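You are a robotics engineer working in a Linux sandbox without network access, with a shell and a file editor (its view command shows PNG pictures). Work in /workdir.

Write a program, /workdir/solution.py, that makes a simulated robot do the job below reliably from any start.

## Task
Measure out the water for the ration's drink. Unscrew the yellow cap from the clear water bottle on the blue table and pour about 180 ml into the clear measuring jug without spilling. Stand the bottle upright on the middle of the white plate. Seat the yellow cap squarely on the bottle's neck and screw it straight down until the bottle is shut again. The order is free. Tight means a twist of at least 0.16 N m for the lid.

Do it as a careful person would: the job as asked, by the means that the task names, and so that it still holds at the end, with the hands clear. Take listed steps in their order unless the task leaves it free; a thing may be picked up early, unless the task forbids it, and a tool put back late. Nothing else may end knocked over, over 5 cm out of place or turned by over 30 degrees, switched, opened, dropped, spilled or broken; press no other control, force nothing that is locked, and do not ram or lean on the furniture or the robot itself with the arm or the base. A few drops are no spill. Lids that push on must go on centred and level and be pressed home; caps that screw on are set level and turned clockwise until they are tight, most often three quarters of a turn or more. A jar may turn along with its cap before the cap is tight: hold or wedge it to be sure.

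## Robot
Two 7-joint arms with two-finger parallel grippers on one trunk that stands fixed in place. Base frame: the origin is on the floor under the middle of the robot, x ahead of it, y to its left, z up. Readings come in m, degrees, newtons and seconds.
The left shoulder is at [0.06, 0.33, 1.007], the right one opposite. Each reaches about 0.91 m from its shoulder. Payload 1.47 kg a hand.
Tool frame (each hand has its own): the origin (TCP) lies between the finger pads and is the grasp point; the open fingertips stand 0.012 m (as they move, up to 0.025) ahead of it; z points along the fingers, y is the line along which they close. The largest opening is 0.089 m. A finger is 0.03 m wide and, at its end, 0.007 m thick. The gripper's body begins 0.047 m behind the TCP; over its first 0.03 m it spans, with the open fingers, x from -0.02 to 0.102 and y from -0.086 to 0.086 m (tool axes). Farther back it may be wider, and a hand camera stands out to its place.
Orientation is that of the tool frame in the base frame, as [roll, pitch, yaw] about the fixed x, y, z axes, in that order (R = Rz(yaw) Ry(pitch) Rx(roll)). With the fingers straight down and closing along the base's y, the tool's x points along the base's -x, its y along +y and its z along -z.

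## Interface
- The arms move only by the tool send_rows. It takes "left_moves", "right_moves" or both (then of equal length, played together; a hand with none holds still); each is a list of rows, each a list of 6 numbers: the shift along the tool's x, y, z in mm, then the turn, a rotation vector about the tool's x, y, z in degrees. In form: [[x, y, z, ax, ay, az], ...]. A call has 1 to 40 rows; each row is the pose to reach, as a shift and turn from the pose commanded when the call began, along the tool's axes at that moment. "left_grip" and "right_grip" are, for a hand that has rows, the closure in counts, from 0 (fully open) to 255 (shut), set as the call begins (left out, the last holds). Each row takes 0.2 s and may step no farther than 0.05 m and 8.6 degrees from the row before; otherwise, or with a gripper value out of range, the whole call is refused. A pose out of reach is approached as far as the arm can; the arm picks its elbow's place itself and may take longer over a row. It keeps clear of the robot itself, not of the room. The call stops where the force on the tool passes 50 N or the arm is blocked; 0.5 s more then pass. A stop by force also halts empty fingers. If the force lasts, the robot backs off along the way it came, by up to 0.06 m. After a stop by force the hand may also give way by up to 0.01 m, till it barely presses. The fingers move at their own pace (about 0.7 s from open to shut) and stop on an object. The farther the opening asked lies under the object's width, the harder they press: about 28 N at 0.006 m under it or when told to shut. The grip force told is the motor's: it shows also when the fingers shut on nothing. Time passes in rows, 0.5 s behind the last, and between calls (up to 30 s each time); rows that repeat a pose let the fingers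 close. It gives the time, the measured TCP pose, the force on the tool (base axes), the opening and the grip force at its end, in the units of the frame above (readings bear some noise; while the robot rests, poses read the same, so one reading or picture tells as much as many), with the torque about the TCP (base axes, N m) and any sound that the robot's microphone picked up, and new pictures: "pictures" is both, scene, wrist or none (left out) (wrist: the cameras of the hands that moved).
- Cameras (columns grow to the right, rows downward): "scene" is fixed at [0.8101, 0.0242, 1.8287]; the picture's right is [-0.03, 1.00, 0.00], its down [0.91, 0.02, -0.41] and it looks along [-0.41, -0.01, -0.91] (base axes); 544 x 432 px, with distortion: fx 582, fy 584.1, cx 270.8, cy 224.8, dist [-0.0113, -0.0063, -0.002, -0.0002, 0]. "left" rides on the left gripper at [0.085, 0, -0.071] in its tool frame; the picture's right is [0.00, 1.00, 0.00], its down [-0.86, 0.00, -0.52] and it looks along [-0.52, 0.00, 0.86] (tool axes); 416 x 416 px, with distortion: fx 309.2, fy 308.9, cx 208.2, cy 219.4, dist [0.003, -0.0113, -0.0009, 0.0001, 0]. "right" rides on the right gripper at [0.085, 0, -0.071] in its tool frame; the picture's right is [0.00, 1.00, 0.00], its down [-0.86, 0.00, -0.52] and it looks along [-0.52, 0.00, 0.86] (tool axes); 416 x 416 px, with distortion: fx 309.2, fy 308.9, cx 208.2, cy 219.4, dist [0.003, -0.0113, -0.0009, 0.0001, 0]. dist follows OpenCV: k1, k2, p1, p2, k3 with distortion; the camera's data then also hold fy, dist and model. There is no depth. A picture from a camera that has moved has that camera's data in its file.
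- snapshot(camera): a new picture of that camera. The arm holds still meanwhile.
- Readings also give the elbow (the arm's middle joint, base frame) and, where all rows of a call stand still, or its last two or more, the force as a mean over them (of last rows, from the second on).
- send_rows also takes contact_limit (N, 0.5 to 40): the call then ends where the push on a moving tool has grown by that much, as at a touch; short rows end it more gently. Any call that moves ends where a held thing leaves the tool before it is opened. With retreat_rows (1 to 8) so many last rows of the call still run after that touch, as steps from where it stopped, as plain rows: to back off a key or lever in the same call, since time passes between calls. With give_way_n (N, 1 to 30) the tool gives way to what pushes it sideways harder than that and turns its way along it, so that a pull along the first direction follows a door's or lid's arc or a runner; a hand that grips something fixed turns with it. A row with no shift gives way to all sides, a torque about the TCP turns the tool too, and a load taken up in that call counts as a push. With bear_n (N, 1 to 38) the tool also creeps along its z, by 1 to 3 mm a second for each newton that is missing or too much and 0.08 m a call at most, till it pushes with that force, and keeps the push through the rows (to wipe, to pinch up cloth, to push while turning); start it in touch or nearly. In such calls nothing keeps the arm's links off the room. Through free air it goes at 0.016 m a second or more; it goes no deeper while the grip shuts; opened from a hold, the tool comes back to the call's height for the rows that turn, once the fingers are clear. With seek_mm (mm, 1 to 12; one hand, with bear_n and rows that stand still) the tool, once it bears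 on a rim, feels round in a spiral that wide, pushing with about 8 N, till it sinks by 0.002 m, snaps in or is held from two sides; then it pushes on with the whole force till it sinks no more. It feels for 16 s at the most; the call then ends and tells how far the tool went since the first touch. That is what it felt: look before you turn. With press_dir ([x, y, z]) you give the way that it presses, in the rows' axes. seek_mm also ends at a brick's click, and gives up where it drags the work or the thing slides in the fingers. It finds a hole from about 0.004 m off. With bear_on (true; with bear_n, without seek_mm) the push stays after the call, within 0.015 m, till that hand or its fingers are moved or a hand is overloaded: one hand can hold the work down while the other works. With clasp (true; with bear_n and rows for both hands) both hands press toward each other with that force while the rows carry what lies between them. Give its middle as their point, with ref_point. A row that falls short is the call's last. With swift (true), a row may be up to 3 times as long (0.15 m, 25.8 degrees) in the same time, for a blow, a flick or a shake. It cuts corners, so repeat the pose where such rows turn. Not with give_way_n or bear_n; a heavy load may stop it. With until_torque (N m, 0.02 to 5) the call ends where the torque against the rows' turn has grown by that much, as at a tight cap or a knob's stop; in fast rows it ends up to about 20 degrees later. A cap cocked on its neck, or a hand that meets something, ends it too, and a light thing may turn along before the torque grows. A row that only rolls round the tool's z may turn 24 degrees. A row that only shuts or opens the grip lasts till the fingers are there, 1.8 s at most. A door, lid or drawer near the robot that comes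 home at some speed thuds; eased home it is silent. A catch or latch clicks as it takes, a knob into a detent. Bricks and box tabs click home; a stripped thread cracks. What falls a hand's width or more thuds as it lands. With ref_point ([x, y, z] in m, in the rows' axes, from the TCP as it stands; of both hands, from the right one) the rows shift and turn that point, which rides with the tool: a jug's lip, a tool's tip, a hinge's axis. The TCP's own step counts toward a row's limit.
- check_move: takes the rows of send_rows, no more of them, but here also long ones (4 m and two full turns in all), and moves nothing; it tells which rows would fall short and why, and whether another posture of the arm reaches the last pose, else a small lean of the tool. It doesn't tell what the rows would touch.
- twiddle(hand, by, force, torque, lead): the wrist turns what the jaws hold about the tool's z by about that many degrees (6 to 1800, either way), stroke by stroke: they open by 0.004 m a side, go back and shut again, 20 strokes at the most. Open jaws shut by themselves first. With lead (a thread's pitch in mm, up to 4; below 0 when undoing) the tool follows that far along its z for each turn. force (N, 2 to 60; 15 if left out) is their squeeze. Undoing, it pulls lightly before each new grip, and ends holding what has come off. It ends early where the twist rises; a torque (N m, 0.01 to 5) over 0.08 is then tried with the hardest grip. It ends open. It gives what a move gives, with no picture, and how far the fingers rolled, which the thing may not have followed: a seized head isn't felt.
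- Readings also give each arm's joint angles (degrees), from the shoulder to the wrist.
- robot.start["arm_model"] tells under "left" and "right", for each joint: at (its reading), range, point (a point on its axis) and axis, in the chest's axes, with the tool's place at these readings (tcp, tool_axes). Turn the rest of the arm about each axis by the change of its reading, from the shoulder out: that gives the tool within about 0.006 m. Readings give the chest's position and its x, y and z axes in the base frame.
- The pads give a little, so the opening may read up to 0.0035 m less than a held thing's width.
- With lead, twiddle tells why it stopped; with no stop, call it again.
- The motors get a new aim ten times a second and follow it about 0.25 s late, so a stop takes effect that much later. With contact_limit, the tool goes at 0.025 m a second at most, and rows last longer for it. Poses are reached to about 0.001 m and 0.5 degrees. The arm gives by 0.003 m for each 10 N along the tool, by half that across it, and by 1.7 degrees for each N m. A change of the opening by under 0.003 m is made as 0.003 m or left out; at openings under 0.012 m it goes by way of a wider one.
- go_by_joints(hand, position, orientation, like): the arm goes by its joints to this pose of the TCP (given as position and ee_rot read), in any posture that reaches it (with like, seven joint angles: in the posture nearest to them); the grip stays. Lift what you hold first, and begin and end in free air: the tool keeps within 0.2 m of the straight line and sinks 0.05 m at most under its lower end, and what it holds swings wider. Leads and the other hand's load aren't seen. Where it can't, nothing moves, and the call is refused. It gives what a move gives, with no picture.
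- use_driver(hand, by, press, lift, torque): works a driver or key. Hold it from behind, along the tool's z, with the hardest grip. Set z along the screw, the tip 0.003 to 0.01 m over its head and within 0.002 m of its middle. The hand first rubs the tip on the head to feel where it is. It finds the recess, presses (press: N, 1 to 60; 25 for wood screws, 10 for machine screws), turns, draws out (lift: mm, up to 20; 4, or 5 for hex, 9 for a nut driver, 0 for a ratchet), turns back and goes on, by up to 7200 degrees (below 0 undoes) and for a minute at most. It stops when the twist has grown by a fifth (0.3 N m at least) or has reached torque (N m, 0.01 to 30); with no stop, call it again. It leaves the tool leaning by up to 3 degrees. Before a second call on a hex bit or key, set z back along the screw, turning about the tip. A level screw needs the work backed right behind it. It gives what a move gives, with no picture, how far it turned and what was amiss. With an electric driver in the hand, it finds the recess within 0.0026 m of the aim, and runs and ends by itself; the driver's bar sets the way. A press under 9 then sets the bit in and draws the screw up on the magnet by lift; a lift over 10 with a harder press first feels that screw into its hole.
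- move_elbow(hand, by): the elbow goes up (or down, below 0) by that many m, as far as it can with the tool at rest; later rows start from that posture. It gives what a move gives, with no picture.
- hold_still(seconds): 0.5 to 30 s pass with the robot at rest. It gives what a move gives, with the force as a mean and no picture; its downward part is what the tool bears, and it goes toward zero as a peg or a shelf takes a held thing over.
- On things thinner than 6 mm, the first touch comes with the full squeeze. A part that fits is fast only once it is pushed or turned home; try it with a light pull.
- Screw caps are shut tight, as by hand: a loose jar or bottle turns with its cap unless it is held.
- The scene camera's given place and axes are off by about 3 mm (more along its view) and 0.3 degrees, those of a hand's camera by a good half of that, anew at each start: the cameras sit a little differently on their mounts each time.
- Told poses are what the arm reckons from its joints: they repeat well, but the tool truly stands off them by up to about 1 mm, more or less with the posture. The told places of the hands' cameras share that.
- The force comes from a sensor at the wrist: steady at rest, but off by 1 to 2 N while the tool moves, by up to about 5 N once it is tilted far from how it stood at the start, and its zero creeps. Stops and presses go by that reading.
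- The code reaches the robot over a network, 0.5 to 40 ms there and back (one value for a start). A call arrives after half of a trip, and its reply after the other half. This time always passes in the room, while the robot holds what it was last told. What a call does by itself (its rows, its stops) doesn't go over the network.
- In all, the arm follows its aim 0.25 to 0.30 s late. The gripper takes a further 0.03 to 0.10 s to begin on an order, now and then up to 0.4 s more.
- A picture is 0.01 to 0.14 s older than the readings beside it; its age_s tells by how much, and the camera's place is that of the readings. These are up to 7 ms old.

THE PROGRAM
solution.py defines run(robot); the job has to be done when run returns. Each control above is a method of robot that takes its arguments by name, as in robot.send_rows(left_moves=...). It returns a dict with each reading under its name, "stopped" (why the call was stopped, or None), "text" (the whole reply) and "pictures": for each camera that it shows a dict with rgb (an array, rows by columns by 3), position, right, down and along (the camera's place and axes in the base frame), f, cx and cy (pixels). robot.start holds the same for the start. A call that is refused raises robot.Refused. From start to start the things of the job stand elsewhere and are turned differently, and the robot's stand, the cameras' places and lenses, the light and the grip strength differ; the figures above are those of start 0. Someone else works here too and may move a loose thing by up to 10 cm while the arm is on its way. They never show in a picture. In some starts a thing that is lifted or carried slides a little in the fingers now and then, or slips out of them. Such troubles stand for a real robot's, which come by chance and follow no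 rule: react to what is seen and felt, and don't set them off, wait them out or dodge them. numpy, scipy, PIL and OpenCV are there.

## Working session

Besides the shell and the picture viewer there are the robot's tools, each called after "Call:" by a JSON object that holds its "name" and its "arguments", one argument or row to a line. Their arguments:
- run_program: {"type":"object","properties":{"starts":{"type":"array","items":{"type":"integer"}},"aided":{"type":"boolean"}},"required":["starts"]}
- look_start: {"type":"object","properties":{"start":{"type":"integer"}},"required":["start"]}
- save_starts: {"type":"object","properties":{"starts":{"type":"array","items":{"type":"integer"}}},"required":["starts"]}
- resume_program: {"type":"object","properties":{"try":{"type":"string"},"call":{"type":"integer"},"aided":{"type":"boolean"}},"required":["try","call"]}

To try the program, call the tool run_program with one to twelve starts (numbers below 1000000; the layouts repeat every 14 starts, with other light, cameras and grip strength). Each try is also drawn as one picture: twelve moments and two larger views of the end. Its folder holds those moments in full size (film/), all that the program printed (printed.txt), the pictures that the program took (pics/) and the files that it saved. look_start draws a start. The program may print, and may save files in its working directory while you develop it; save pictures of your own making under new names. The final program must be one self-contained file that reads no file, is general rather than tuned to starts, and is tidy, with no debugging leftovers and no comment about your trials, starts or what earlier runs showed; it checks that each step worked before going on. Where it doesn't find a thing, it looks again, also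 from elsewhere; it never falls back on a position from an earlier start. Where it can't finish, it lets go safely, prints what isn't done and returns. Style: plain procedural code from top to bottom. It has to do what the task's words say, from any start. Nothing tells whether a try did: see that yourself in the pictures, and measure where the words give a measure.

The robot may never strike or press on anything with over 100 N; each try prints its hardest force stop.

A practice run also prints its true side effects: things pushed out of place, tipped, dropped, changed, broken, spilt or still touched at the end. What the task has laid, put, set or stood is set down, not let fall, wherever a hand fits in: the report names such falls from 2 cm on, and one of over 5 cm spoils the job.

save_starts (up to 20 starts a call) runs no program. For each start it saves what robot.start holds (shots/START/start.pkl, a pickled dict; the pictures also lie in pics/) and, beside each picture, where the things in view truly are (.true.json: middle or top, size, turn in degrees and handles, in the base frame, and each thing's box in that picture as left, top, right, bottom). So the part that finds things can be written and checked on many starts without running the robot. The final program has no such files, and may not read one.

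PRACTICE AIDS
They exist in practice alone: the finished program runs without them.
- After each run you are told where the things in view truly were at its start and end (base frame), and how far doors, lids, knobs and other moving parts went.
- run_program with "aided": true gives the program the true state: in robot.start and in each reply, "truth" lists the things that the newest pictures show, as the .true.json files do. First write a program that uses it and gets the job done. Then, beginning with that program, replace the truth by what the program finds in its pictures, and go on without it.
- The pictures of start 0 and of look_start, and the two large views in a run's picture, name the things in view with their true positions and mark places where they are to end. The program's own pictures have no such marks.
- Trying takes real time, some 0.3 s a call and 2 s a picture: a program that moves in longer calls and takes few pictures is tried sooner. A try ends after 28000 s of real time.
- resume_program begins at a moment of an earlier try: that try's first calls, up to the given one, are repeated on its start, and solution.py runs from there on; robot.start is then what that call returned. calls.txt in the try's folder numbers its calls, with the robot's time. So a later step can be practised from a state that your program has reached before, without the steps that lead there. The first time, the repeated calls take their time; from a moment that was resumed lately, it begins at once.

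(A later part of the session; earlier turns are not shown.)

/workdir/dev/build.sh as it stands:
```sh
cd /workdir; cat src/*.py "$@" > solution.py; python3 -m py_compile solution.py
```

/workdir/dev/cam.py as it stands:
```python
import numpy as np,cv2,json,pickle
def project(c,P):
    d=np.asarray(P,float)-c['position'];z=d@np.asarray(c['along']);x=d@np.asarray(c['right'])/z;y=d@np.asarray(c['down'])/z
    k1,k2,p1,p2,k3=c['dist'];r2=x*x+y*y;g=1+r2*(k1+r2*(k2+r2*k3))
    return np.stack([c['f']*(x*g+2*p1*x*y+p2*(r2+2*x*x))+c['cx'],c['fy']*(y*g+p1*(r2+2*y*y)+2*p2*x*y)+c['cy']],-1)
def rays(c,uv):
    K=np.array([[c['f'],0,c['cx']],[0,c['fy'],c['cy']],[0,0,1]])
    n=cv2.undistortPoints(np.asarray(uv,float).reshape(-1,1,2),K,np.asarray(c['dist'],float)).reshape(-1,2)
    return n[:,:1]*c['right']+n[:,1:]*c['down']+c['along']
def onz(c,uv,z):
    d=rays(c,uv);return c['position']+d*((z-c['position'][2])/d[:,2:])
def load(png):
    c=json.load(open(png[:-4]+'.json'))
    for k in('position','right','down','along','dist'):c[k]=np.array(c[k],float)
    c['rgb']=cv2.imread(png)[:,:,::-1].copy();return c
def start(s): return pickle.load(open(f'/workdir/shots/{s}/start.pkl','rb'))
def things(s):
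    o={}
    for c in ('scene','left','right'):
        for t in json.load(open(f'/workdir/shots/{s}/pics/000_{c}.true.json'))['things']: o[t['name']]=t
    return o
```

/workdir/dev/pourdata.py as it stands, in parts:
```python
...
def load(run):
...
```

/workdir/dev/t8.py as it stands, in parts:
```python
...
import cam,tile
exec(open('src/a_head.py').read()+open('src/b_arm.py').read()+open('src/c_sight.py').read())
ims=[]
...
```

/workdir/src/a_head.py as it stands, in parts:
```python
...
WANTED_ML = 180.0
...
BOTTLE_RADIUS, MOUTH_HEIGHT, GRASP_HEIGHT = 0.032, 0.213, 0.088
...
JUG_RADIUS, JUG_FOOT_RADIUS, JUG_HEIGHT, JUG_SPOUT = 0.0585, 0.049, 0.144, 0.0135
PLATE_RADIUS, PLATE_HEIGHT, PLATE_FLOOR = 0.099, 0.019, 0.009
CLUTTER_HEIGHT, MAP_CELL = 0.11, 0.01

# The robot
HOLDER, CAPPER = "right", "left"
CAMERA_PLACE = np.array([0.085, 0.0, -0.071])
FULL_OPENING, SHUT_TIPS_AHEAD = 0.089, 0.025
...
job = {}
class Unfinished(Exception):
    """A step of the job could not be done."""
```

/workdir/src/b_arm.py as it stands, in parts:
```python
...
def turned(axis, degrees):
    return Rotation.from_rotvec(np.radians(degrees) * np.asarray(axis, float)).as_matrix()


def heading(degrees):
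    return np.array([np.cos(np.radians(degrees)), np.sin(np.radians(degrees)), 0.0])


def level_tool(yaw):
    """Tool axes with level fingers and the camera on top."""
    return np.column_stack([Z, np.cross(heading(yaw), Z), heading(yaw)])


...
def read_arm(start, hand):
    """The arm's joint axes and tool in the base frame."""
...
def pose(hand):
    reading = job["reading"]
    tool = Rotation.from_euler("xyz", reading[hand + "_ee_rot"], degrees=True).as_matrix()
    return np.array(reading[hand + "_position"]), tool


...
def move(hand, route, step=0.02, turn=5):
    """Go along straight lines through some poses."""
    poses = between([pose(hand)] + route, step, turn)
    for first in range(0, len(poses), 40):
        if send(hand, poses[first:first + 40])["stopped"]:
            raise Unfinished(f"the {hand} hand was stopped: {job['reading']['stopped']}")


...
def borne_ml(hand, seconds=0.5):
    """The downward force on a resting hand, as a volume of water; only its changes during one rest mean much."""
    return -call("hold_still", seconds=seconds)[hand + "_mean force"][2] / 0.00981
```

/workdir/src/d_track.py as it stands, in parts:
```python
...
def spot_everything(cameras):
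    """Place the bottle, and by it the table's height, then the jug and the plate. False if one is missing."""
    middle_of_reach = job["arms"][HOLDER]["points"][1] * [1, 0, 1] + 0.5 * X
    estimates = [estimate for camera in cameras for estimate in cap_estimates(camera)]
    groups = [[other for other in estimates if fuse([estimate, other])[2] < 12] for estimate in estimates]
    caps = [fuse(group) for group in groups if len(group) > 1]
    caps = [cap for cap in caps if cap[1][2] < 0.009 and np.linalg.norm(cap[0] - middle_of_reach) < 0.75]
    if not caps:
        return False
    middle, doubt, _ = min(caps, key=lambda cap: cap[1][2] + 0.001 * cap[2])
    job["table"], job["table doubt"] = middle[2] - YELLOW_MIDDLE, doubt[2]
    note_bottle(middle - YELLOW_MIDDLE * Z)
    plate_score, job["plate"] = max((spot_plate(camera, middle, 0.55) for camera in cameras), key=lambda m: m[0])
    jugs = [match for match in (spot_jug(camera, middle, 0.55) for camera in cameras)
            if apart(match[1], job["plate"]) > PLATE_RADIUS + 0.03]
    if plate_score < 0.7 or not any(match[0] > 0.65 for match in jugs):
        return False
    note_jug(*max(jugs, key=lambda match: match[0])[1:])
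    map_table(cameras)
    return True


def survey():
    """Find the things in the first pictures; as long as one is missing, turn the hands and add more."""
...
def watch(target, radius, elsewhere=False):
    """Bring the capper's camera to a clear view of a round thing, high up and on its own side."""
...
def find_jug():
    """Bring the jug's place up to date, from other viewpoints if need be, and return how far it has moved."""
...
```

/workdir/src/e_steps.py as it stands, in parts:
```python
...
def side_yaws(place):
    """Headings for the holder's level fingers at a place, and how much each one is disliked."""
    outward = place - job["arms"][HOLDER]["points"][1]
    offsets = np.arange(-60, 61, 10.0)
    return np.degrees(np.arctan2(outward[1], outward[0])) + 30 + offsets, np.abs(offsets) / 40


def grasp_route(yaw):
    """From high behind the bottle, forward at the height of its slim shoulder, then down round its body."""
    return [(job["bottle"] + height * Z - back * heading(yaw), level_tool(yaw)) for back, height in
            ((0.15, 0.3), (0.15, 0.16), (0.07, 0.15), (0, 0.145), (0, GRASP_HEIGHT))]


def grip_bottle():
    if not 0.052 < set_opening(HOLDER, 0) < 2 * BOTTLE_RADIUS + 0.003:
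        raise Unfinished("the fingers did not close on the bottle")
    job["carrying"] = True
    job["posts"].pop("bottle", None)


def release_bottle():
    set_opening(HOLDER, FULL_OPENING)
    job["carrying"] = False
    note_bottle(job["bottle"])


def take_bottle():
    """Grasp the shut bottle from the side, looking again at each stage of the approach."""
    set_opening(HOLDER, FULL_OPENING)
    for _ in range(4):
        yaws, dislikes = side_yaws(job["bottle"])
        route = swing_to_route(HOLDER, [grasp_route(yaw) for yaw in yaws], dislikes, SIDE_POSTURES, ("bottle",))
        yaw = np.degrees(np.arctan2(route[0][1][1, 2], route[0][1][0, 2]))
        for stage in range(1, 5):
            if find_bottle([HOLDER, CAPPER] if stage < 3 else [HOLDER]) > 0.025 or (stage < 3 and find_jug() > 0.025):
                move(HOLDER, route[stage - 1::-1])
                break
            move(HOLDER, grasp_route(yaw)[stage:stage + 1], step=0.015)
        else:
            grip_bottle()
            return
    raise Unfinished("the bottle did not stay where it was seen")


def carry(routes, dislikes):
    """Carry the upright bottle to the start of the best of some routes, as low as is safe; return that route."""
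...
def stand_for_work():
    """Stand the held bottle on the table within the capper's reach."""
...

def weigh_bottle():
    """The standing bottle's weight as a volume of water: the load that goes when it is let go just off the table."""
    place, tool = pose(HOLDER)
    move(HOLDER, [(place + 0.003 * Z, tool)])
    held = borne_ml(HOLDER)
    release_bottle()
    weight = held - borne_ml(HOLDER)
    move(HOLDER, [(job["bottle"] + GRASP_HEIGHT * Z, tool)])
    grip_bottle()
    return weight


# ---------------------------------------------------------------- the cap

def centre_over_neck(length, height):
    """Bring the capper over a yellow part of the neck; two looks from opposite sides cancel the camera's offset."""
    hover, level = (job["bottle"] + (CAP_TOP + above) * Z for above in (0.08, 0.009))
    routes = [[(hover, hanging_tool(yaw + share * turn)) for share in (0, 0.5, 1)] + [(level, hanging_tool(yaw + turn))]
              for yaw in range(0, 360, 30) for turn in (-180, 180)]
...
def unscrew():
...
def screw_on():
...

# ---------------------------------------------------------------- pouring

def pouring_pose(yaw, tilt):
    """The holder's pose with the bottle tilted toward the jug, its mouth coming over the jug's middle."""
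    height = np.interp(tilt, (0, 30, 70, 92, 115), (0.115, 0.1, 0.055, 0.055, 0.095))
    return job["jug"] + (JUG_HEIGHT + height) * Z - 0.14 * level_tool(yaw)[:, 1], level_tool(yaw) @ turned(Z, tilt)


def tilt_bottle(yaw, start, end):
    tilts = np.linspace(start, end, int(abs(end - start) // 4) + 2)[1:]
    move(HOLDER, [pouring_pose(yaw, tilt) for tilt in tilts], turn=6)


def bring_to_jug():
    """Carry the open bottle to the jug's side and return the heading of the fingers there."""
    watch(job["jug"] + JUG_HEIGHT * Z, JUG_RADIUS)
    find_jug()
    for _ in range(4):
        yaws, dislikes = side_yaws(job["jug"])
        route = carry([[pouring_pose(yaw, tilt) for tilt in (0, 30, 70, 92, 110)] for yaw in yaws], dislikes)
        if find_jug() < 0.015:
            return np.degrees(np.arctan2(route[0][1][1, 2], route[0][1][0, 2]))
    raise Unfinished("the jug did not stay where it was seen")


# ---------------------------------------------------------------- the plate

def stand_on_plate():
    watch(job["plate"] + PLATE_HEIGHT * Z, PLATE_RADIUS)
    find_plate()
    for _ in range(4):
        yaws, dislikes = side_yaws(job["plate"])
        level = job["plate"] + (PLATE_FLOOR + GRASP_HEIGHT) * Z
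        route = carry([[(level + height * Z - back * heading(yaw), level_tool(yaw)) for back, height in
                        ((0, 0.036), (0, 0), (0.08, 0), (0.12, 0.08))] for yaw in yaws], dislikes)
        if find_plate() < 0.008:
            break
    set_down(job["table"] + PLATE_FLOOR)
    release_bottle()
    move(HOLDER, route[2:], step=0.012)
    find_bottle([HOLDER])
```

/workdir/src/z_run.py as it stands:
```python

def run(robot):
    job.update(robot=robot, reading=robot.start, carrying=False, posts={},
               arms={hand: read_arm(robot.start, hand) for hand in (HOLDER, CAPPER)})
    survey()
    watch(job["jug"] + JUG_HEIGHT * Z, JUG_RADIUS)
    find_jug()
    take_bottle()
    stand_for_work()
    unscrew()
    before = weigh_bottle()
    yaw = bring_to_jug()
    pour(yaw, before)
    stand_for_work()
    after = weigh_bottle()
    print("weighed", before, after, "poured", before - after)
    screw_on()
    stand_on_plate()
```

```bash
cd /workdir && cat dev/pourdata.py dev/t12.py; ls runs; cat runs/010_start1/log.txt; cat dev/off.py
```

```text
import pickle,glob,numpy as np,re,warnings
from scipy.spatial.transform import Rotation
warnings.simplefilter('ignore')
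def load(run):
    calls=pickle.load(open(f'{run}/calls.pkl','rb'));log=open(f'{run}/printed.txt').read()
    m=re.search(r'weighed (\S+) (\S+)',log)
    if not m:return None
    track=[];reads=[];seg=0;prev=None
    for c,k,r in calls:
        if 'right_ee_rot' not in r:continue
        R=Rotation.from_euler('xyz',r['right_ee_rot'],degrees=True).as_matrix();tilt=np.degrees(np.arccos(np.clip(R[2,0],-1,1)))
        level=abs(R[2,2])<0.1
        if prev and level and max(tilt,prev[1])>30:
            if c=='send_rows':
                n=len(k['right_moves']);seg+=1
                track+=[(r['time_s']-0.5-0.2*n+0.15,prev[1]),(r['time_s']-0.5+0.25,tilt)]
            elif c=='hold_still':reads.append((r['time_s'],-r['right_mean force'][2]/0.00981,seg,tilt,k['seconds']))
        prev=(r['time_s'],tilt)
    return dict(run=run,before=float(m[1]),after=float(m[2]),track=np.array(track),reads=np.array(reads))
import sys;sys.path.insert(0,'dev')
from pourdata import *
from scipy.optimize import least_squares
np.set_printoptions(precision=2,suppress=True,linewidth=200)
D=[d for d in map(load,['runs/009_start0']+sorted(glob.glob('runs/01[0-9]_*'))) if d]
K=np.array([82,85,88,91,94,97,101.])
def sim(d,C,k,n,dW,dth):
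    ts=np.arange(d['track'][0,0],d['track'][-1,0],0.1);cap=np.interp(np.interp(ts,*d['track'].T)+dth,[60,*K],[700,*C])
    W=d['before']+dW;out=[]
    for c in cap:
        h=W-0.05*k*(max(0,W-c)/50)**n
        W-=0.1*k*(max(0,h-c)/50)**n;out.append(W)
    return ts+0.05,np.array(out)
def res(p,n,show=False):
    C=p[:7];k=p[7];o=[0.05*np.diff(C,2)]
    for i,d in enumerate(D):
        dW,dth=p[8+2*i:10+2*i];ts,W=sim(d,C,k,n,dW,dth);r=d['reads']
        e=r[:,1]-np.interp(r[:,0]-r[:,4]/2,ts,W);same=np.diff(r[:,2])==0
        for s in np.unique(r[:,2]):
            ee=e[r[:,2]==s];t=r[r[:,2]==s,0];t=t-t[0]
            cov=1.3**2*np.eye(len(t))+1.3**2*np.minimum.outer(t,t)+1e4
            o.append(np.linalg.solve(np.linalg.cholesky(cov),ee-ee.mean()))
        o+=[[dW/2.5,dth/0.2,(W[-1]-d['after'])/2.5]]
        if show:print(d['run'],round(dW,1),round(dth,2),'end',round(W[-1]-d['after'],1),'offsets',np.array([e[r[:,2]==s].mean() for s in np.unique(r[:,2])]).round(),'\n  drift',np.array([np.diff(e[r[:,2]==s]).sum() for s in np.unique(r[:,2])]).round(1),'sd',np.diff(e)[same].std().round(2))
    return np.concatenate(o)
for n in(1,1.25,1.5,2):
    f=least_squares(res,[310,260,200,140,90,50,20,10]+[0,0]*len(D),args=(n,),diff_step=None,x_scale=[10]*7+[1]+[2,0.2]*len(D));print(n,f.x[:8],f.cost,len(f.fun))
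    if n in(1.5,):res(f.x,n,True)
002_start1
003_start0
004_start0
005_start0
006_start0
007_start0
008_start0
009_start0
010_start1
010_start13
010_start3
survey 0 bottle err [-2.3  2.7 -1.4] jug err [-4.2  1.2 -1.4] plate err [ 2.7  4.2 -1.4] 1.00 - 1.00 0.99 0.99 0.48 0.51 0.48 0.76
watch 0-2 t 4.8 
    ~ true water bottle at [ 359. -219.  856.    0.] call 3
    ~ true lid at [ 359. -219.  960.    0.] call 3
find_jug 2 jug err [-2.7  1.2 -1.4] 0.83
find_bottle 16 bottle err [ 1.2 -1.5  2.5] 1.00 -
find_jug 18 jug err [-4.2  2.7 -1.4] 0.82
find_bottle 20 bottle err [ 2.   2.5 -1. ] 1.00 - 1.00
find_jug 23 jug err [-4.2  2.7 -1.4] 0.83
find_bottle 25 bottle err [ 2.5  3.5 -1.9] 0.98
find_bottle 27 bottle err [ 2.6  3.5 -2.3] 0.94
take_bottle 3-30 t 32.1  L [  36  -10    8   97   -5   82 -150] R [ -97   57   60  153   39   50 -151]
stand_for_work 30-30 t 32.1 
    ~ true water bottle inhand [20.  0. -2.  0.] call 34
    ~ true lid at [ 362. -218.  960.    0.] call 34
centre_over_neck 30 bottle err [-0.   0.5 -2.3] 0.92 0.83
   call 39 send_rows left t 48.2 STOP stopped in row 12 (left hand): touch  [0.3622, -0.2175, 0.9907] [-0.3, 0.0, 0.8] [0.02, -0.03, 0.0] 0.0 None
feel_cap_top 36-41 t 50.5 0.9657
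   call 44 twiddle left t 83.9 STOP it has come off its thread and is still held  [0.3602, -0.2178, 0.9836] [0.0, 0.2, 0.0] [-0.01, -0.03, -0.01] 0.0313 -321.0
unscrew 30-46 t 86.5  L [ 72  37 -21  49  13  96 166] R [ -97   57   60  153   39   50 -151]
weigh_bottle 46-52 t 93.4 268.0938
watch 52-56 t 97.8 
    ~ true water bottle inhand [20. -1.  1.  0.] call 57
    ~ true lid inhand [ 0. -0. 16.  0.] call 57
find_jug 56 jug err [ 0.3  4.2 -0.8] 0.85
carry 57-58 t 104.3  L [ 33  10 -14  72  16  96  97] R [ -90   29  114  154  102   52 -153]
find_jug 58 jug err [ 1.8  2.7 -0.8] 0.84
bring_to_jug 52-59 t 104.3 86.8298
find_jug 60 jug err [ 1.8  2.7 -0.8] 0.73
   tilt 78.31124702684336 [167.2 168.2 167.2] 0
   tilt 81.31124702684336 [171.3 171.3 171.3] 0
   tilt 84.31124702684336 [175.3 174.3 176.4] 0
   tilt 87.31124702684336 [167.2 160.  156.  151.9 150.9 146.8 148.8] 23
   tilt 90.31124702684336 [138.6 128.4 118.2 108.1 103.   98.9  93.8  89.7  86.6  87.7] 87
   tilt 93.31124702684336 [63.2 51.  42.8 37.7 33.6 29.6 25.5 26.5 26.5] 133
   tilt 96.31124702684336 [29.6 20.4 12.2  9.2] 158
   tilt 99.31124702684336 [-23.4 -29.6 -36.7] 175
pour 59-112 t 162.2 
carry 112-113 t 168.3  L [ 33  10 -14  72  15  96  97] R [ -98   46   64  155   49   58 -154]
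   call 114 send_rows right t 173.3 STOP stopped in row 22 (right hand): touch  [0.3616, -0.2163, 0.8371] [0.0, -1.1, 1.2] [-0.15, 0.03, 0.01] 0.0589 None
set_down 113-114 t 173.3 
stand_for_work 112-114 t 173.3 
weigh_bottle 114-120 t 179.6 49.949
centre_over_neck 120 bottle err [-0.5  0.9 -0.8] 0.65 0.65
   call 128 send_rows left t 193.6 STOP stopped in row 18 (left hand): touch  [0.3618, -0.2149, 0.9785] [0.2, -0.5, 0.1] [-0.11, -0.05, 0.0] 0.0313 None
   call 130 twiddle left t 229.6 STOP the twist at the wrist rose to the torque asked for  [0.3616, -0.2137, 0.9755] [-0.1, 0.4, -0.5] [-0.06, -0.01, -0.01] 0.0471 263.0
   call 135 send_rows left t 237.6 STOP stopped in row 13 (left hand): touch  [0.3617, -0.2147, 0.9909] [-0.1, 0.0, 0.4] [0.03, 0.01, 0.0] 0.0 None
feel_cap_top 132-137 t 239.8 0.9659
screw_on 120-139 t 242.3 
watch 139-147 t 251.5 
    ~ true lid at [ 362. -215.  960.    0.] call 148
find_plate 147 plate err [ 1.2 -1.8 -0.8] 0.61
carry 148-149 t 258.8  L [  34   27   59   68  -29   69 -168] R [-135   40   52  135   57   71 -151]
    ~ true lid at [ 334. -628. 1005.    0.] call 150
find_plate 149 plate err [-1.8 16.2 -0.8] 0.80
carry 150-151 t 260.3  L [  34   27   59   68  -29   69 -168] R [-136   39   52  138   56   72 -151]
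    ~ true lid at [ 330. -609. 1005.    0.] call 152
find_plate 151 plate err [-0.3 14.7 -0.8] 0.72
   call 153 send_rows right t 266.6 STOP stopped in row 29 (right hand): touch  [0.3287, -0.6107, 0.8433] [-0.3, -0.6, 1.4] [-0.08, 0.15, 0.07] 0.0589 None
set_down 152-153 t 266.6 
    ~ true water bottle at [ 330. -610.  863.    0.] call 156
    ~ true lid at [ 330. -610.  966.    0.] call 156
find_bottle 155 bottle err [-0.3 -0.7  1.6] 0.83
stand_on_plate 139-156 t 271.4 
import sys,time,glob,pickle;sys.path.insert(0,'dev')
import cam,tile
exec(''.join(open(f).read() for f in sorted(glob.glob('src/[a-y]_*.py'))))
np.set_printoptions(precision=3,suppress=True,linewidth=200)
def setq(h,q):
    p,R,_,_=chain(h,q);job['reading'][h+'_joint angles']=list(q);job['reading'][h+'_position']=list(p[0])
    with warnings.catch_warnings():
        warnings.simplefilter('ignore');job['reading'][h+'_ee_rot']=list(Rotation.from_matrix(R[0]).as_euler('xyz',degrees=True))
def begin(s):
    st=cam.start(s);job.clear();job.update(arms={h:read_arm(st,h) for h in('left','right')},reading=dict(st),carrying=False,posts={});return st
```

```bash
cd /workdir && cat runs/010_start3/log.txt; cat runs/010_start13/log.txt; ls runs/010_start1 runs/010_start1/*/ | head -80
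```

```text
survey 0 bottle err [-5.3 -1.3  1. ] jug err [-0.4 -2.1  1. ] plate err [-6.3  4.7  1. ] 1.00 1.00 - 0.99 0.99 0.32 0.64 0.51 0.85
watch 0-2 t 5.4 
    ~ true water bottle at [ 729. -121.  856.    0.] call 3
find_jug 2 jug err [-0.4 -0.6  1. ] 0.88
    ~ true lid at [ 729. -121.  960.    0.] call 11
find_bottle 10 bottle err [ 0.8  0.9 -1.2] 1.00 -
find_jug 12 jug err [-0.4 -0.6  1. ] 0.88
find_bottle 14 bottle err [-2.5 -2.5 -0.5] 0.96 -
find_jug 16 jug err [-0.4 -0.6  1. ] 0.89
find_bottle 18 bottle err [ 1.4  0.8 -1.3] 1.00
watch 22-24 t 24.3 
find_bottle 20 bottle err [-5.6  0.   1.5] 0.50 0.98 0.98
take_bottle 3-27 t 27.3  L [  36   22    9   60  -17   74 -150] R [  42   56  -42  109  154   86 -140]
carry 27-28 t 32.3  L [  36   22    9   60  -17   74 -150] R [  60   43  -42  125  148   89 -147]
   call 29 send_rows right t 37.4 STOP stopped in row 23 (right hand): touch  [0.5845, 0.0182, 0.8398] [-0.5, 0.9, -0.8] [-0.01, -0.02, -0.06] 0.0596 None
set_down 28-29 t 37.4 
stand_for_work 27-29 t 37.4 
    ~ true water bottle inhand [17. -0.  5.  0.] call 33
    ~ true lid at [586.  22. 960.   0.] call 33
centre_over_neck 29 bottle err [ 0.4 -0.9  1. ] 0.60 0.62
   call 38 send_rows left t 54.2 STOP stopped in row 16 (left hand): touch  [0.5856, 0.0209, 0.9907] [0.2, 0.0, 0.8] [0.02, 0.05, 0.0] 0.0 None
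feel_cap_top 35-40 t 56.7 0.9657
   call 43 twiddle left t 89.9 STOP it has come off its thread and is still held  [0.5843, 0.0214, 0.983] [0.4, 0.1, 0.0] [-0.02, 0.06, 0.0] 0.0316 -321.0
unscrew 29-45 t 92.7  L [ 49  34 -32  57  17  94 163] R [  57   47  -39  124  149   91 -148]
weigh_bottle 45-51 t 99.5 319.0622
watch 51-55 t 103.6 
    ~ true water bottle inhand [19.  0.  1. -0.] call 56
    ~ true lid inhand [-0.  0. 15. -1.] call 56
find_jug 55 jug err [-0.4  2.4 -0.8] 0.89
carry 56-57 t 112.4  L [ 19 -15  -8  95  -3 101 146] R [  93   16  -34  125  147   58 -151]
find_jug 57 jug err [-0.4  2.4 -0.8] 0.88
bring_to_jug 51-58 t 112.4 87.6723
find_jug 59 jug err [-0.4  2.4 -0.8] 0.68
   tilt 73.55419639823309 [221.2 218.1 217.1 214.1 214.1 215.1] 8
   tilt 76.55419639823309 [221.2 226.3 226.3] 8
   tilt 79.55419639823309 [191.6 191.6 193.7] 8
   tilt 82.55419639823309 [225.3 224.3 223.2] 10
   tilt 85.55419639823309 [195.7 186.5 179.4 172.3 169.2 162.1 161.1 159.  157.  153.9] 62
   tilt 88.55419639823309 [136.6 123.3 116.2 107.  106.   99.9  96.8  99.9] 108
   tilt 91.55419639823309 [80.5 64.2 53.  44.9 37.7] 162
   tilt 94.55419639823309 [ 11.2  -5.1 -13.3] 192
pour 58-110 t 169.2 
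carry 110-111 t 177.7  L [ 19 -15  -8  95  -3 101 146] R [  58   43  -40  124  147   88 -147]
   call 112 send_rows right t 181.2 STOP stopped in row 15 (right hand): touch  [0.586, 0.0215, 0.8474] [-0.7, 0.9, 0.7] [-0.08, 0.06, -0.11] 0.0588 None
set_down 111-112 t 181.2 
stand_for_work 110-112 t 181.2 
weigh_bottle 112-118 t 188.4 96.84
centre_over_neck 118 bottle err [ 0.5 -0.7 -0.8] 0.65 0.69
   call 126 send_rows left t 204.7 STOP stopped in row 19 (left hand): touch  [0.5867, 0.0228, 0.9777] [0.7, 0.0, 0.5] [-0.06, 0.06, 0.01] 0.0312 None
   call 128 twiddle left t 232.5 STOP the twist at the wrist rose to the torque asked for  [0.5867, 0.0239, 0.9753] [0.4, -0.2, 0.3] [0.02, 0.06, 0.01] 0.0472 244.0
   call 133 send_rows left t 240.6 STOP stopped in row 14 (left hand): touch  [0.5869, 0.0232, 0.9907] [-0.2, 0.4, 1.1] [-0.04, 0.03, 0.02] 0.0 None
feel_cap_top 130-135 t 242.9 0.9657
screw_on 118-137 t 245.4 
watch 137-147 t 257.5 
    ~ true lid at [587.  23. 960.   0.] call 148
find_plate 147 plate err [-1.8 -1.3 -0.8] 0.99
carry 148-149 t 264.4  L [ 44  12  -6  76   5  63 173] R [  29   57  -47  104  155   82 -134]
    ~ true water bottle inhand [13.  0.  0.  1.] call 150
    ~ true lid at [ 783. -323.  998.    1.] call 150
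find_plate 149 plate err [-0.3  0.2 -0.8] 0.63
   call 151 send_rows right t 269.8 STOP stopped in row 24 (right hand): touch  [0.7854, -0.3209, 0.85] [0.4, 0.0, 0.4] [-0.02, -0.01, 0.04] 0.0588 None
set_down 150-151 t 269.8 
    ~ true water bottle at [ 787. -320.  863.    0.] call 154
    ~ true lid at [ 787. -320.  966.    0.] call 154
find_bottle 153 bottle err [-2.8 -1.6  1.5] 0.98
stand_on_plate 137-154 t 274.9 
    ~ true water bottle at [ 517. -120.  856.    0.] call 3
    ~ true lid at [ 517. -120.  960.    0.] call 3
survey 0 bottle err [-0.1 -0.4  0.4] jug err [-1.1 -1.9  0.4] plate err [-0.6 -2.9  0.4] 0.96 1.00 1.00 0.99 0.99 0.58 0.53 0.52 0.57 0.96 1.00 1.00 1.00 1.00 0.99 0.99 0.58 0.98 0.78 0.54 0.52 0.57 0.72 0.68
watch 4-6 t 12.4 
find_jug 6 jug err [ 1.9 -0.4  0.4] 0.75
find_bottle 12 bottle err [ 0.7 -0.4  0. ] 1.00 -
find_jug 14 jug err [ 0.4 -0.4  0.4] 0.75
find_bottle 16 bottle err [ 0.  -1.8 -0.3] 0.98 - 0.98
find_jug 19 jug err [ 0.4 -0.4  0.4] 0.75
find_bottle 21 bottle err [ 0.3  1.5 -0.8] 1.00
find_bottle 23 bottle err [ 0.8  1.7 -1.2] 0.92
take_bottle 7-26 t 28.5  L [  39    7   -4   77   -9   87 -130] R [  30   46  -38  123  106  112 -158]
carry 26-27 t 31.8  L [  39    7   -4   77   -9   87 -130] R [  39   35  -36  132  113  103 -156]
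   call 28 send_rows right t 37.1 STOP stopped in row 24 (right hand): touch  [0.4976, -0.0604, 0.8369] [-0.7, -0.2, -0.8] [-0.01, -0.06, -0.14] 0.0609 None
set_down 27-28 t 37.1 
stand_for_work 26-28 t 37.1 
    ~ true water bottle inhand [20. -0. -1.  0.] call 32
    ~ true lid at [497. -61. 960.   0.] call 32
centre_over_neck 28 bottle err [0.3 0.1 0.4] 0.92 0.77
   call 37 send_rows left t 52.1 STOP stopped in row 14 (left hand): touch  [0.4977, -0.061, 0.9911] [-0.3, 0.1, 0.5] [0.04, -0.02, -0.01] 0.0 None
feel_cap_top 34-39 t 54.4 0.9661
   call 42 twiddle left t 87.8 STOP it has come off its thread and is still held  [0.4965, -0.0612, 0.9827] [-0.3, -0.1, -0.6] [0.04, -0.05, -0.02] 0.0312 -321.0
unscrew 28-44 t 90.5  L [ 60  25 -25  69  10  88 175] R [  37   41  -34  130  114  105 -159]
weigh_bottle 44-50 t 96.9 251.7839
watch 50-54 t 101.2 
    ~ true lid inhand [ 1.  1. 15. -1.] call 55
find_jug 54 jug err [-1.1 -0.4 -0.4] 0.78
carry 55-56 t 107.6  L [ 25  14 -16  68  16  93 116] R [  65   11  -25  129  147   56 -155]
find_jug 56 jug err [-2.6 -0.4 -0.4] 0.75
bring_to_jug 50-57 t 107.6 66.8871
find_jug 58 jug err [-1.1 -0.4 -0.4] 0.62
   tilt 79.83350322799865 [268.1 272.2 270.1] 0
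   tilt 82.83350322799865 [262. 265. 264.] 0
   tilt 85.83350322799865 [271.2 273.2 270.1] 1
   tilt 88.83350322799865 [251.8 231.4 220.2 218.1 214.1 208.  200.8 197.8 198.8] 68
   tilt 91.83350322799865 [190.6 175.3 164.1 156.  151.9 144.8 140.7 139.7 137.6 142.7] 127
   tilt 94.83350322799865 [122.3 111.1 106.  101.9  97.9] 158
   tilt 97.83350322799865 [89.7 77.5 72.4] 180
pour 57-103 t 159.1 
carry 103-104 t 165.1  L [ 25  14 -16  68  16  93 116] R [  32   45  -34  113   96  113 -153]
   call 105 send_rows right t 170.0 STOP stopped in row 22 (right hand): touch  [0.4974, -0.0613, 0.8381] [-1.2, -0.5, 0.2] [-0.04, -0.05, -0.27] 0.0609 None
set_down 104-105 t 170.0 
stand_for_work 103-105 t 170.0 
weigh_bottle 105-111 t 176.7 58.104
centre_over_neck 111 bottle err [-0.2  0.  -0.4] 0.60 0.69
   call 119 send_rows left t 190.7 STOP stopped in row 19 (left hand): touch  [0.4974, -0.061, 0.9779] [-0.5, -0.4, 0.4] [0.16, -0.12, -0.03] 0.0312 None
   call 121 twiddle left t 218.5 STOP the twist at the wrist rose to the torque asked for  [0.4977, -0.0612, 0.9752] [-0.4, 0.1, -0.6] [-0.02, -0.07, -0.02] 0.0471 249.0
   call 126 send_rows left t 226.5 STOP stopped in row 13 (left hand): touch  [0.4984, -0.0608, 0.9917] [-1.0, 0.0, 0.2] [0.04, -0.11, -0.01] 0.0 None
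feel_cap_top 123-128 t 229.0 0.9667
screw_on 111-130 t 231.5 
watch 130-140 t 244.5 
    ~ true lid at [497. -61. 960.   0.] call 141
find_plate 140 plate err [ 5.4 -1.4 -0.4] 0.93
carry 141-142 t 249.4  L [  0   8  18  80  21  78 121] R [  27   35  -34  128  142   85 -152]
    ~ true lid at [ 665. -234. 1004.    0.] call 143
find_plate 142 plate err [-0.6 -1.4 -0.4] 0.79
   call 144 send_rows right t 255.6 STOP stopped in row 28 (right hand): touch  [0.6658, -0.234, 0.8442] [-1.0, -0.4, 0.7] [-0.04, 0.03, -0.04] 0.0603 None
set_down 143-144 t 255.6 
    ~ true water bottle at [ 666. -234.  863.    0.] call 147
    ~ true lid at [ 666. -234.  966.    0.] call 147
find_bottle 146 bottle err [-0.7 -0.9  1.8] 1.00
stand_on_plate 130-147 t 260.7 
runs/010_start1:
calls.pkl
calls.txt
film
film.png
log.txt
pics
printed.txt
solution.py

runs/010_start1/film/:
00_0s.png
01_18s.png
02_24s.png
03_42s.png
04_84s.png
05_104s.png
06_117s.png
07_137s.png
08_153s.png
09_183s.png
10_230s.png
11_271s.png

runs/010_start1/pics/:
000_left.json
000_left.png
000_right.json
000_right.png
000_scene.json
000_scene.png
003_left.json
003_left.png
020_right.json
020_right.png
021_left.json
021_left.png
022_left.json
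022_left.png
025_right.json
025_right.png
026_left.json
026_left.png
027_scene.json
027_scene.png
028_left.json
028_left.png
030_right.json
030_right.png
032_right.json
032_right.png
040_left.json
040_left.png
043_left.json
043_left.png
068_left.json
068_left.png
071_left.json
071_left.png
073_left.json
073_left.png
130_left.json
130_left.png
146_left.json
146_left.png
148_left.json
148_left.png
173_left.json
173_left.png
176_left.json
176_left.png
178_left.json
178_left.png
182_right.json
182_right.png
```

```bash
cd /workdir && python3 - <<'E'
import pickle,numpy as np
calls=pickle.load(open('runs/010_start3/calls.pkl','rb'))
p=None
for i,(c,k,r) in enumerate(calls):
    if 44<i<82 and 'time_s' in r: print(i+1,c,len(k.get('right_moves',[])),r['time_s'],round(r['time_s']-p,2),r.get('right_ee_rot'),r.get('right_mean force'),r.get('right_moment'), r.get('right_opening'), r.get('right_finger_force'))
    p=r.get('time_s',p)
print([t for t in calls[55][2]['truth']])
E
python3 dev/t12.py
```

```text
46 send_rows 1 93.5 0.8 [-83.2, -90.0, -33.3] None [0.02, 0.01, -0.08] 0.0596 26.4
47 hold_still 0 94.5 1.0 [-121.7, -90.0, 5.1] [-0.37, 0.89, -3.01] [0.03, 0.01, -0.07] 0.0596 27.2
48 send_rows 3 95.8 1.3 [-119.1, -90.0, 2.6] [-0.44, 0.88, -0.38] [0.02, 0.01, -0.09] 0.0888 0.2
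49 hold_still 0 96.8 1.0 [-121.2, -90.0, 4.6] [-0.43, 0.83, 0.12] [0.02, 0.01, -0.07] 0.0888 0.1
50 send_rows 1 97.6 0.8 [-143.2, -90.0, 26.7] None [-0.01, 0.02, -0.08] 0.0888 0.1
51 send_rows 3 99.5 1.9 [37.9, -90.0, -154.5] [-1.03, 0.55, 1.89] [-0.02, 0.05, -0.09] 0.0592 27.7
52 go_by_joints 0 100.6 1.1 [36.0, -89.9, -152.5] None [-0.1, 0.14, -0.09] 0.0592 27.2
53 go_by_joints 0 101.6 1.0 [36.4, -89.9, -152.9] None [0.0, 0.01, -0.09] 0.0592 27.7
54 go_by_joints 0 102.6 1.0 [38.1, -89.9, -154.7] None [-0.05, 0.03, -0.06] 0.0592 27.1
55 go_by_joints 0 103.6 1.0 [34.6, -89.9, -151.1] None [-0.07, 0.06, -0.1] 0.0592 27.4
57 send_rows 39 112.4 8.8 [-35.3, -90.0, -56.8] None [-0.07, 0.01, -0.11] 0.0592 27.1
59 send_rows 19 117.0 4.6 [-90.1, -16.7, -2.4] None [-0.09, -0.05, -0.11] 0.0588 26.8
61 hold_still 0 118.3 1.3 [-90.0, -16.4, -2.4] [-1.22, 0.75, -2.17] [-0.11, -0.06, -0.15] 0.0588 27.1
62 hold_still 0 119.3 1.0 [-90.0, -16.4, -2.4] [-1.22, 0.76, -2.14] [-0.11, -0.06, -0.13] 0.0588 26.3
63 hold_still 0 120.3 1.0 [-90.0, -16.4, -2.4] [-1.23, 0.73, -2.13] [-0.1, -0.06, -0.15] 0.0588 26.7
64 hold_still 0 121.3 1.0 [-90.0, -16.4, -2.4] [-1.23, 0.72, -2.1] [-0.11, -0.06, -0.12] 0.0588 26.3
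65 hold_still 0 122.3 1.0 [-90.0, -16.4, -2.4] [-1.23, 0.68, -2.1] [-0.12, -0.06, -0.14] 0.0588 26.6
66 hold_still 0 123.3 1.0 [-90.0, -16.4, -2.4] [-1.25, 0.7, -2.11] [-0.09, -0.06, -0.16] 0.0588 26.9
67 send_rows 1 124.1 0.8 [-90.0, -13.7, -2.3] None [-0.08, -0.05, -0.15] 0.0588 26.3
68 hold_still 0 125.1 1.0 [-90.1, -13.7, -2.4] [-1.34, 0.61, -2.17] [-0.1, -0.06, -0.15] 0.0588 25.9
69 hold_still 0 126.1 1.0 [-90.0, -13.7, -2.4] [-1.34, 0.58, -2.22] [-0.1, -0.06, -0.15] 0.0588 26.6
70 hold_still 0 127.1 1.0 [-90.0, -13.7, -2.4] [-1.33, 0.6, -2.22] [-0.08, -0.06, -0.16] 0.0588 26.5
71 send_rows 1 127.9 0.8 [-90.0, -10.3, -2.4] None [-0.14, -0.05, -0.11] 0.0588 26.1
72 hold_still 0 128.9 1.0 [-90.0, -10.4, -2.4] [-1.09, 0.69, -1.88] [-0.14, -0.04, -0.12] 0.0588 27.3
73 hold_still 0 129.9 1.0 [-90.0, -10.4, -2.4] [-1.13, 0.7, -1.88] [-0.13, -0.05, -0.13] 0.0588 26.4
74 hold_still 0 130.9 1.0 [-90.0, -10.4, -2.4] [-1.12, 0.7, -1.9] [-0.16, -0.04, -0.11] 0.0588 26.9
75 send_rows 1 131.6 0.7 [-90.0, -7.4, -2.4] None [-0.1, -0.04, -0.13] 0.0588 26.4
76 hold_still 0 132.7 1.1 [-90.0, -7.4, -2.4] [-1.22, 0.53, -2.21] [-0.11, -0.04, -0.15] 0.0588 26.9
77 hold_still 0 133.7 1.0 [-90.0, -7.4, -2.4] [-1.26, 0.5, -2.2] [-0.11, -0.04, -0.14] 0.0588 26.3
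78 hold_still 0 134.7 1.0 [-90.0, -7.4, -2.4] [-1.27, 0.48, -2.19] [-0.11, -0.04, -0.15] 0.0588 26.4
79 send_rows 1 135.4 0.7 [-90.0, -4.2, -1.8] None [-0.12, -0.02, -0.14] 0.0588 26.4
80 hold_still 0 136.4 1.0 [-90.0, -4.2, -1.9] [-1.32, 0.41, -1.92] [-0.09, -0.02, -0.16] 0.0588 26.8
81 hold_still 0 137.4 1.0 [-90.0, -4.2, -1.9] [-1.3, 0.42, -1.83] [-0.11, -0.02, -0.15] 0.0588 26.8
82 hold_still 0 138.4 1.0 [-90.0, -4.2, -1.9] [-1.29, 0.43, -1.76] [-0.1, -0.02, -0.16] 0.0588 27.0
[{'name': 'water bottle', 'centre': [0.586, 0.022, 0.856], 'size': [0.064, 0.064, 0.213], 'yaw': 141.0, 'tilt': 0, 'foot_top_z': [0.75, 0.963]}, {'name': 'measuring jug', 'centre': [0.431, 0.252, 0.822], 'size': [0.173, 0.12, 0.145], 'yaw': -119.0, 'tilt': 0, 'foot_top_z': [0.75, 0.895], 'handles': [[0.393, 0.181, 0.83]]}, {'name': 'side plate', 'centre': [0.787, -0.319, 0.76], 'size': [0.2, 0.197, 0.02], 'yaw': -21.0, 'tilt': 0, 'foot_top_z': [0.75, 0.77]}, {'name': 'lid', 'centre': [0.426, 0.275, 1.174], 'size': [0.032, 0.032, 0.013], 'yaw': 98.0, 'tilt': 1, 'foot_top_z': [1.167, 1.18]}, {'name': 'pouch stand', 'centre': [0.743, 0.261, 0.8], 'size': [0.19, 0.11, 0.101], 'yaw': 135.0, 'tilt': 0, 'foot_top_z': [0.75, 0.851]}, {'name': 'dial', 'centre': [0.587, 0.375, 0.798], 'moves': 'turns', 'axis': [0.0, 0.0, -1.0], 'pivot': [0.587, 0.375, 0.789], 'now': 0.0, 'shut_open': [0.0, 355.0]}, {'name': 'kitchen timer', 'centre': [0.587, 0.375, 0.767], 'size': [0.062, 0.062, 0.034], 'yaw': -45.0, 'tilt': 0, 'foot_top_z': [0.75, 0.784]}, {'name': 'kitchen scale tare button', 'centre': [0.668, 0.427, 0.769], 'handles': [[0.668, 0.427, 0.771]], 'moves': 'slides', 'axis': [0.0, 0.0, -1.0], 'now': -0.0, 'shut_open': [0.0, 0.002]}]
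1 [356.46 282.78 209.28 141.59  84.35  50.62  29.17  15.19] 72.68857334630208 178
1.25 [355.58 280.32 205.01 136.64  78.63  44.91  24.31  13.91] 76.68294037640074 178
1.5 [356.85 278.31 200.23 131.22  72.89  38.87  19.04  11.99] 80.71311171740558 178
runs/009_start0 1.6 0.01 end -2.5 offsets [-58. -74. -60. -61. -46. -23.  -7. -40.] 
  drift [-1.   0.  -1.  -4.1  5.7 -2.8 -3.2 -3. ] sd 1.72
runs/010_start1 -0.1 -0.18 end -1.2 offsets [-100.  -97.  -93.  -93.  -72.  -79.  -62.  -85.] 
  drift [ 0.   0.   1.   2.3 -0.2  2.2 -3.  -3.4] sd 1.79
runs/010_start13 2.4 0.11 end -1.2 offsets [16.  9. 18. 12. 15. 12. 14.] 
  drift [ 2.   2.  -0.8 -9.  -6.7 -0.6 -4.7] sd 3.15
runs/010_start3 0.8 0.03 end 0.1 offsets [-103.  -95. -128.  -96. -111. -112. -106. -113.] 
  drift [-6.1  5.1  2.  -2.  -5.   2.8 -7.2 -3.1] sd 2.22
2 [349.54 268.95 188.81 119.05  60.4   26.35   7.25   7.69] 87.0853856395503 178
```

```bash
cd /workdir && python3 - <<'E'
import re
s=open('src/e_steps.py').read()
a=s.index('# ---------------------------------------------------------------- pouring')
b=s.index('# ---------------------------------------------------------------- the plate')
new='''# ---------------------------------------------------------------- pouring

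def pouring_pose(jug, yaw, tilt):
    """The holder's pose with the bottle tilted toward the jug, its mouth coming over the jug's middle."""
    height = np.interp(tilt, (0, 30, 70, 92, 115), (0.115, 0.1, 0.055, 0.055, 0.095))
    return jug + (JUG_HEIGHT + height) * Z - 0.14 * level_tool(yaw)[:, 1], level_tool(yaw) @ turned(Z, tilt)


def hand_tilt():
    return float(np.degrees(np.arccos(np.clip(pose(HOLDER)[1][2, 0], -1, 1))))


def tilt_bottle(jug, yaw, end):
    tilts = np.linspace(hand_tilt(), end, int(abs(end - hand_tilt()) // 4) + 2)[1:]
    move(HOLDER, [pouring_pose(jug, yaw, tilt) for tilt in tilts], turn=6)


def tilt_that_keeps(weight):
    return float(np.interp(weight, KEPT_WEIGHTS[::-1], KEEPING_TILTS[::-1]))


def drained(weights, tilts, seconds):
    """What is left of the weights after some time; the flow grows with the power 1.5 of what a tilt cannot keep."""
    excess = np.maximum(weights - np.interp(tilts, KEEPING_TILTS, KEPT_WEIGHTS), 0)
    return weights - excess + excess / (1 + OUTFLOW * np.sqrt(excess) * seconds) ** 2


def bring_to_jug(weight):
    """Carry the open bottle to the jug and tilt it to just short of pouring; return the jug's place and the heading."""
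    watch(job["jug"] + JUG_HEIGHT * Z, JUG_RADIUS)
    find_jug()
    for _ in range(4):
        jug = job["jug"]
        yaws, dislikes = side_yaws(jug)
        route = carry([[pouring_pose(jug, yaw, tilt) for tilt in (0, 30, 70, 92, 110)] for yaw in yaws], dislikes)
        yaw = finger_heading(route[0][1])
        if find_jug() < 0.012:
            jug = job["jug"]
            tilt_bottle(jug, yaw, tilt_that_keeps(weight + 40) - 3)
            if find_jug() < 0.012:
                return jug, yaw
            tilt_bottle(jug, yaw, 0)
    raise Unfinished("the jug did not stay where it was seen")


def pour(weight, amount):
    """Pour an amount from a bottle of known weight, in small steps of tilt.

    The force reading jumps with every move, so only its fall during a rest tells of the flow. Many guesses at how the
    bottle leans in the fingers are followed at once, and each counts by how well it foretells that fall.
    """
    jug, yaw = bring_to_jug(weight)
    random, goal = np.random.default_rng(0), weight - amount
    leans = 0.2 * random.standard_t(2, 5000)
    weights, misfits = np.full(len(leans), weight), np.zeros(len(leans))
    clock, load = job["reading"]["time_s"], None
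    for _ in range(150):
        last_load, load = load, borne_ml(HOLDER)
        tilt, now = hand_tilt(), job["reading"]["time_s"] - 0.25
        leans += (random.random(len(leans)) < 0.003) * random.normal(0, 1.5, len(leans))
        last_weights, weights, clock = weights, drained(weights, tilt + leans, now - clock), now
        if last_load is not None:
            misfits += 4 * np.log1p(((load - last_load - weights + last_weights) / 2.5) ** 2 / 7)
        trust = np.exp(misfits.min() - misfits)
        left, soon, settled, lean = (np.average(values, weights=trust) for values in (
            weights, drained(weights, tilt + leans, 1.2), drained(weights, tilt + leans, 1e6), leans))
        if soon < goal:
            break
        next_tilt = min(tilt_that_keeps(max(left - 60, goal - 14)) - lean, tilt + 3)
        if left - settled < 20 and settled > goal - 6:
            if tilt > KEEPING_TILTS[-1]:
                break
            tilt_bottle(jug, yaw, max(next_tilt, tilt + 0.4))
            now, load = job["reading"]["time_s"] - 0.4, None
            weights, clock = drained(weights, tilt + leans, now - clock), now
    tilt_bottle(jug, yaw, 0)


'''
s=s[:a]+new+s[b:]
s=s.replace('''def grasp_route(yaw):''','''def finger_heading(tool):
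    return float(np.degrees(np.arctan2(tool[1, 2], tool[0, 2])))


def grasp_route(yaw):''')
s=s.replace("yaw = np.degrees(np.arctan2(route[0][1][1, 2], route[0][1][0, 2]))","yaw = finger_heading(route[0][1])")
a=s.index('def weigh_bottle():'); b=s.index('# ---------------------------------------------------------------- the cap')
s=s[:a]+'''def weigh_bottle():
    """The standing bottle's weight as a volume of water: the load that goes when it is let go just off the table."""
    weights = []
    for _ in range(5):
        place, tool = pose(HOLDER)
        move(HOLDER, [(place + 0.003 * Z, tool)])
        held = borne_ml(HOLDER)
        release_bottle()
        weights.append(held - borne_ml(HOLDER))
        move(HOLDER, [(job["bottle"] + GRASP_HEIGHT * Z, tool)])
        grip_bottle()
        alike = [weight for weight in weights if abs(weight - weights[-1]) < 6]
        if len(alike) > 1:
            return float(np.mean(alike))
    raise Unfinished("the bottle could not be weighed")


'''+s[b:]
open('src/e_steps.py','w').write(s)
h=open('src/a_head.py').read()
h=h.replace("0.099, 0.019, 0.009","0.099, 0.019, 0.0065")
h=h.replace('''
# The robot
''','''
# The weight (as water, its own included) that the bottle keeps at each tilt, and how fast the rest runs out
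KEEPING_TILTS = (45, 60, 70, 75, 79, 82, 85, 88, 91, 94, 97, 101, 105)
KEPT_WEIGHTS = (520, 512, 485, 455, 408, 350, 278, 200, 131, 73, 39, 19, 14)
OUTFLOW = 0.017

# The robot
''')
open('src/a_head.py','w').write(h)
open('src/z_run.py','w').write('''

def run(robot):
    job.update(robot=robot, reading=robot.start, carrying=False, posts={},
               arms={hand: read_arm(robot.start, hand) for hand in (HOLDER, CAPPER)})
    survey()
    watch(job["jug"] + JUG_HEIGHT * Z, JUG_RADIUS)
    find_jug()
    take_bottle()
    stand_for_work()
    unscrew()
    full = weight = weigh_bottle()
    for _ in range(3):
        if full - weight > WANTED_ML - 12:
            break
        pour(weight, WANTED_ML - (full - weight))
        stand_for_work()
        weight = weigh_bottle()
        print("weighed", full, weight, "poured", full - weight)
    screw_on()
    stand_on_plate()
''')
E
cat > dev/t15.py <<'E'
exec(open('dev/off.py').read())
rng=np.random.default_rng(1)
def trial(W0,lean,k,noise,jump=0,amount=180,dW=None,show=False):
    S=dict(W=W0,t=0.,tilt=0.,off=0.,lean=lean,maxflow=0,n=0); tj=rng.uniform(5,35)
    def adv(dt):
        for _ in range(int(round(dt/0.05))):
            e=max(0,S['W']-np.interp(S['tilt']+S['lean']+(jump if S['t']>tj else 0),KEEPING_TILTS,KEPT_WEIGHTS));f=k*(e/50)**1.5
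            S['W']-=0.05*f;S['t']+=0.05;S['maxflow']=max(S['maxflow'],f);S['off']+=rng.normal()*noise*0.05**.5
        job['reading']['time_s']=S['t']
    def borne(h):
        adv(0.75);v=S['W']+S['off']+rng.normal()*noise;adv(0.25);S['n']+=1
        if show:print(round(S['t'],1),round(S['tilt'],1),round(W0-S['W'],1))
        return v
    def tb(j,y,end):
        adv(0.4);S['tilt']=end+rng.normal()*0.15;S['off']=rng.normal()*15;adv(0.4)
    def btj(w):S['tilt']=tilt_that_keeps(w+40)-3;adv(0.5);return 0,0
    globals().update(borne_ml=borne,tilt_bottle=tb,bring_to_jug=btj,hand_tilt=lambda:round(S['tilt'],1))
    job['reading']={}
    pour(W0+rng.normal()*2,amount)
    return W0-S['W'],S['maxflow'],S['n']
for name,f in dict(normal=lambda:trial(rng.uniform(230,480),rng.normal()*0.2,rng.uniform(11,13),1.5),
  noisy=lambda:trial(rng.uniform(230,480),rng.normal()*0.2,rng.uniform(11,13),2.5),
  lean1=lambda:trial(rng.uniform(230,480),1,12,1.5),leanm1=lambda:trial(rng.uniform(230,480),-1,12,1.5),
  lean3=lambda:trial(rng.uniform(230,480),3,12,1.5),leanm3=lambda:trial(rng.uniform(230,480),-3,12,1.5),
  jump=lambda:trial(rng.uniform(230,480),0,12,1.5,1.5),jumpm=lambda:trial(rng.uniform(230,480),0,12,1.5,-1.5),
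  small=lambda:trial(rng.uniform(60,300),rng.normal()*0.2,12,1.5,amount=20),low=lambda:trial(200,0,12,1.5)).items():
    r=np.array([f() for _ in range(40)]);print(name,r.mean(0).round(1),r.std(0).round(1),r.min(0).round(),r.max(0).round())
trial(300,0,12,1.5,show=True)
E
python3 dev/t15.py
```

```text
normal [178.8  16.3  31.1] [4.2 1.2 2.3] [169.  14.  26.] [186.  19.  39.]
noisy [181.4  16.5  31.6] [7.9 1.3 3. ] [157.  14.  28.] [209.  20.  44.]
lean1 [195.3  19.6  30.8] [6.5 2.4 2.4] [180.  16.  27.] [206.  26.  39.]
leanm1 [166.9  16.3  31.4] [8.1 1.8 1.9] [155.  14.  28.] [189.  26.  36.]
lean3 [196.   32.6  26.1] [18.9  3.9  3.2] [151.  25.  18.] [230.  40.  32.]
leanm3 [164.7  17.8  34. ] [12.9  3.2  2.4] [131.  11.  30.] [189.  30.  40.]
jump [196.6  22.4  29.8] [12.9  4.9  2.8] [168.  16.  24.] [220.  33.  37.]
jumpm [158.9  16.4  31.2] [10.4  1.3  2.2] [142.  14.  27.] [184.  19.  36.]
small [20.2  6.2  7.3] [3.9 1.8 1.5] [13.  3.  5.] [32. 11. 11.]
low [175.3  16.   32.9] [3.5 1.  3.7] [170.  14.  28.] [180.  18.  39.]
1.5 79.5 0.0
3.3 82.6 0.0
5.1 85.4 7.5
6.1 85.4 11.4
7.1 85.4 14.5
8.9 87.1 33.0
9.9 87.1 41.2
10.9 87.1 47.3
11.9 87.1 51.9
12.9 87.1 55.5
13.9 87.1 58.3
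15.7 89.2 79.8
16.7 89.2 89.2
17.7 89.2 96.1
18.7 89.2 101.2
19.7 89.2 105.2
20.7 89.2 108.3
22.5 90.9 125.6
23.5 90.9 133.3
24.5 90.9 139.0
25.5 90.9 143.4
26.5 90.9 146.8
27.5 90.9 149.5
29.3 92.5 162.7
30.3 92.5 168.7
31.3 92.5 173.3
32.3 92.5 176.9
```

```bash
cd /workdir && sed -i 's/if plate_score < 0.7 or/if plate_score < 0.6 or/' src/d_track.py && sh dev/build.sh dev/log.py
```

```text
(no output)
```

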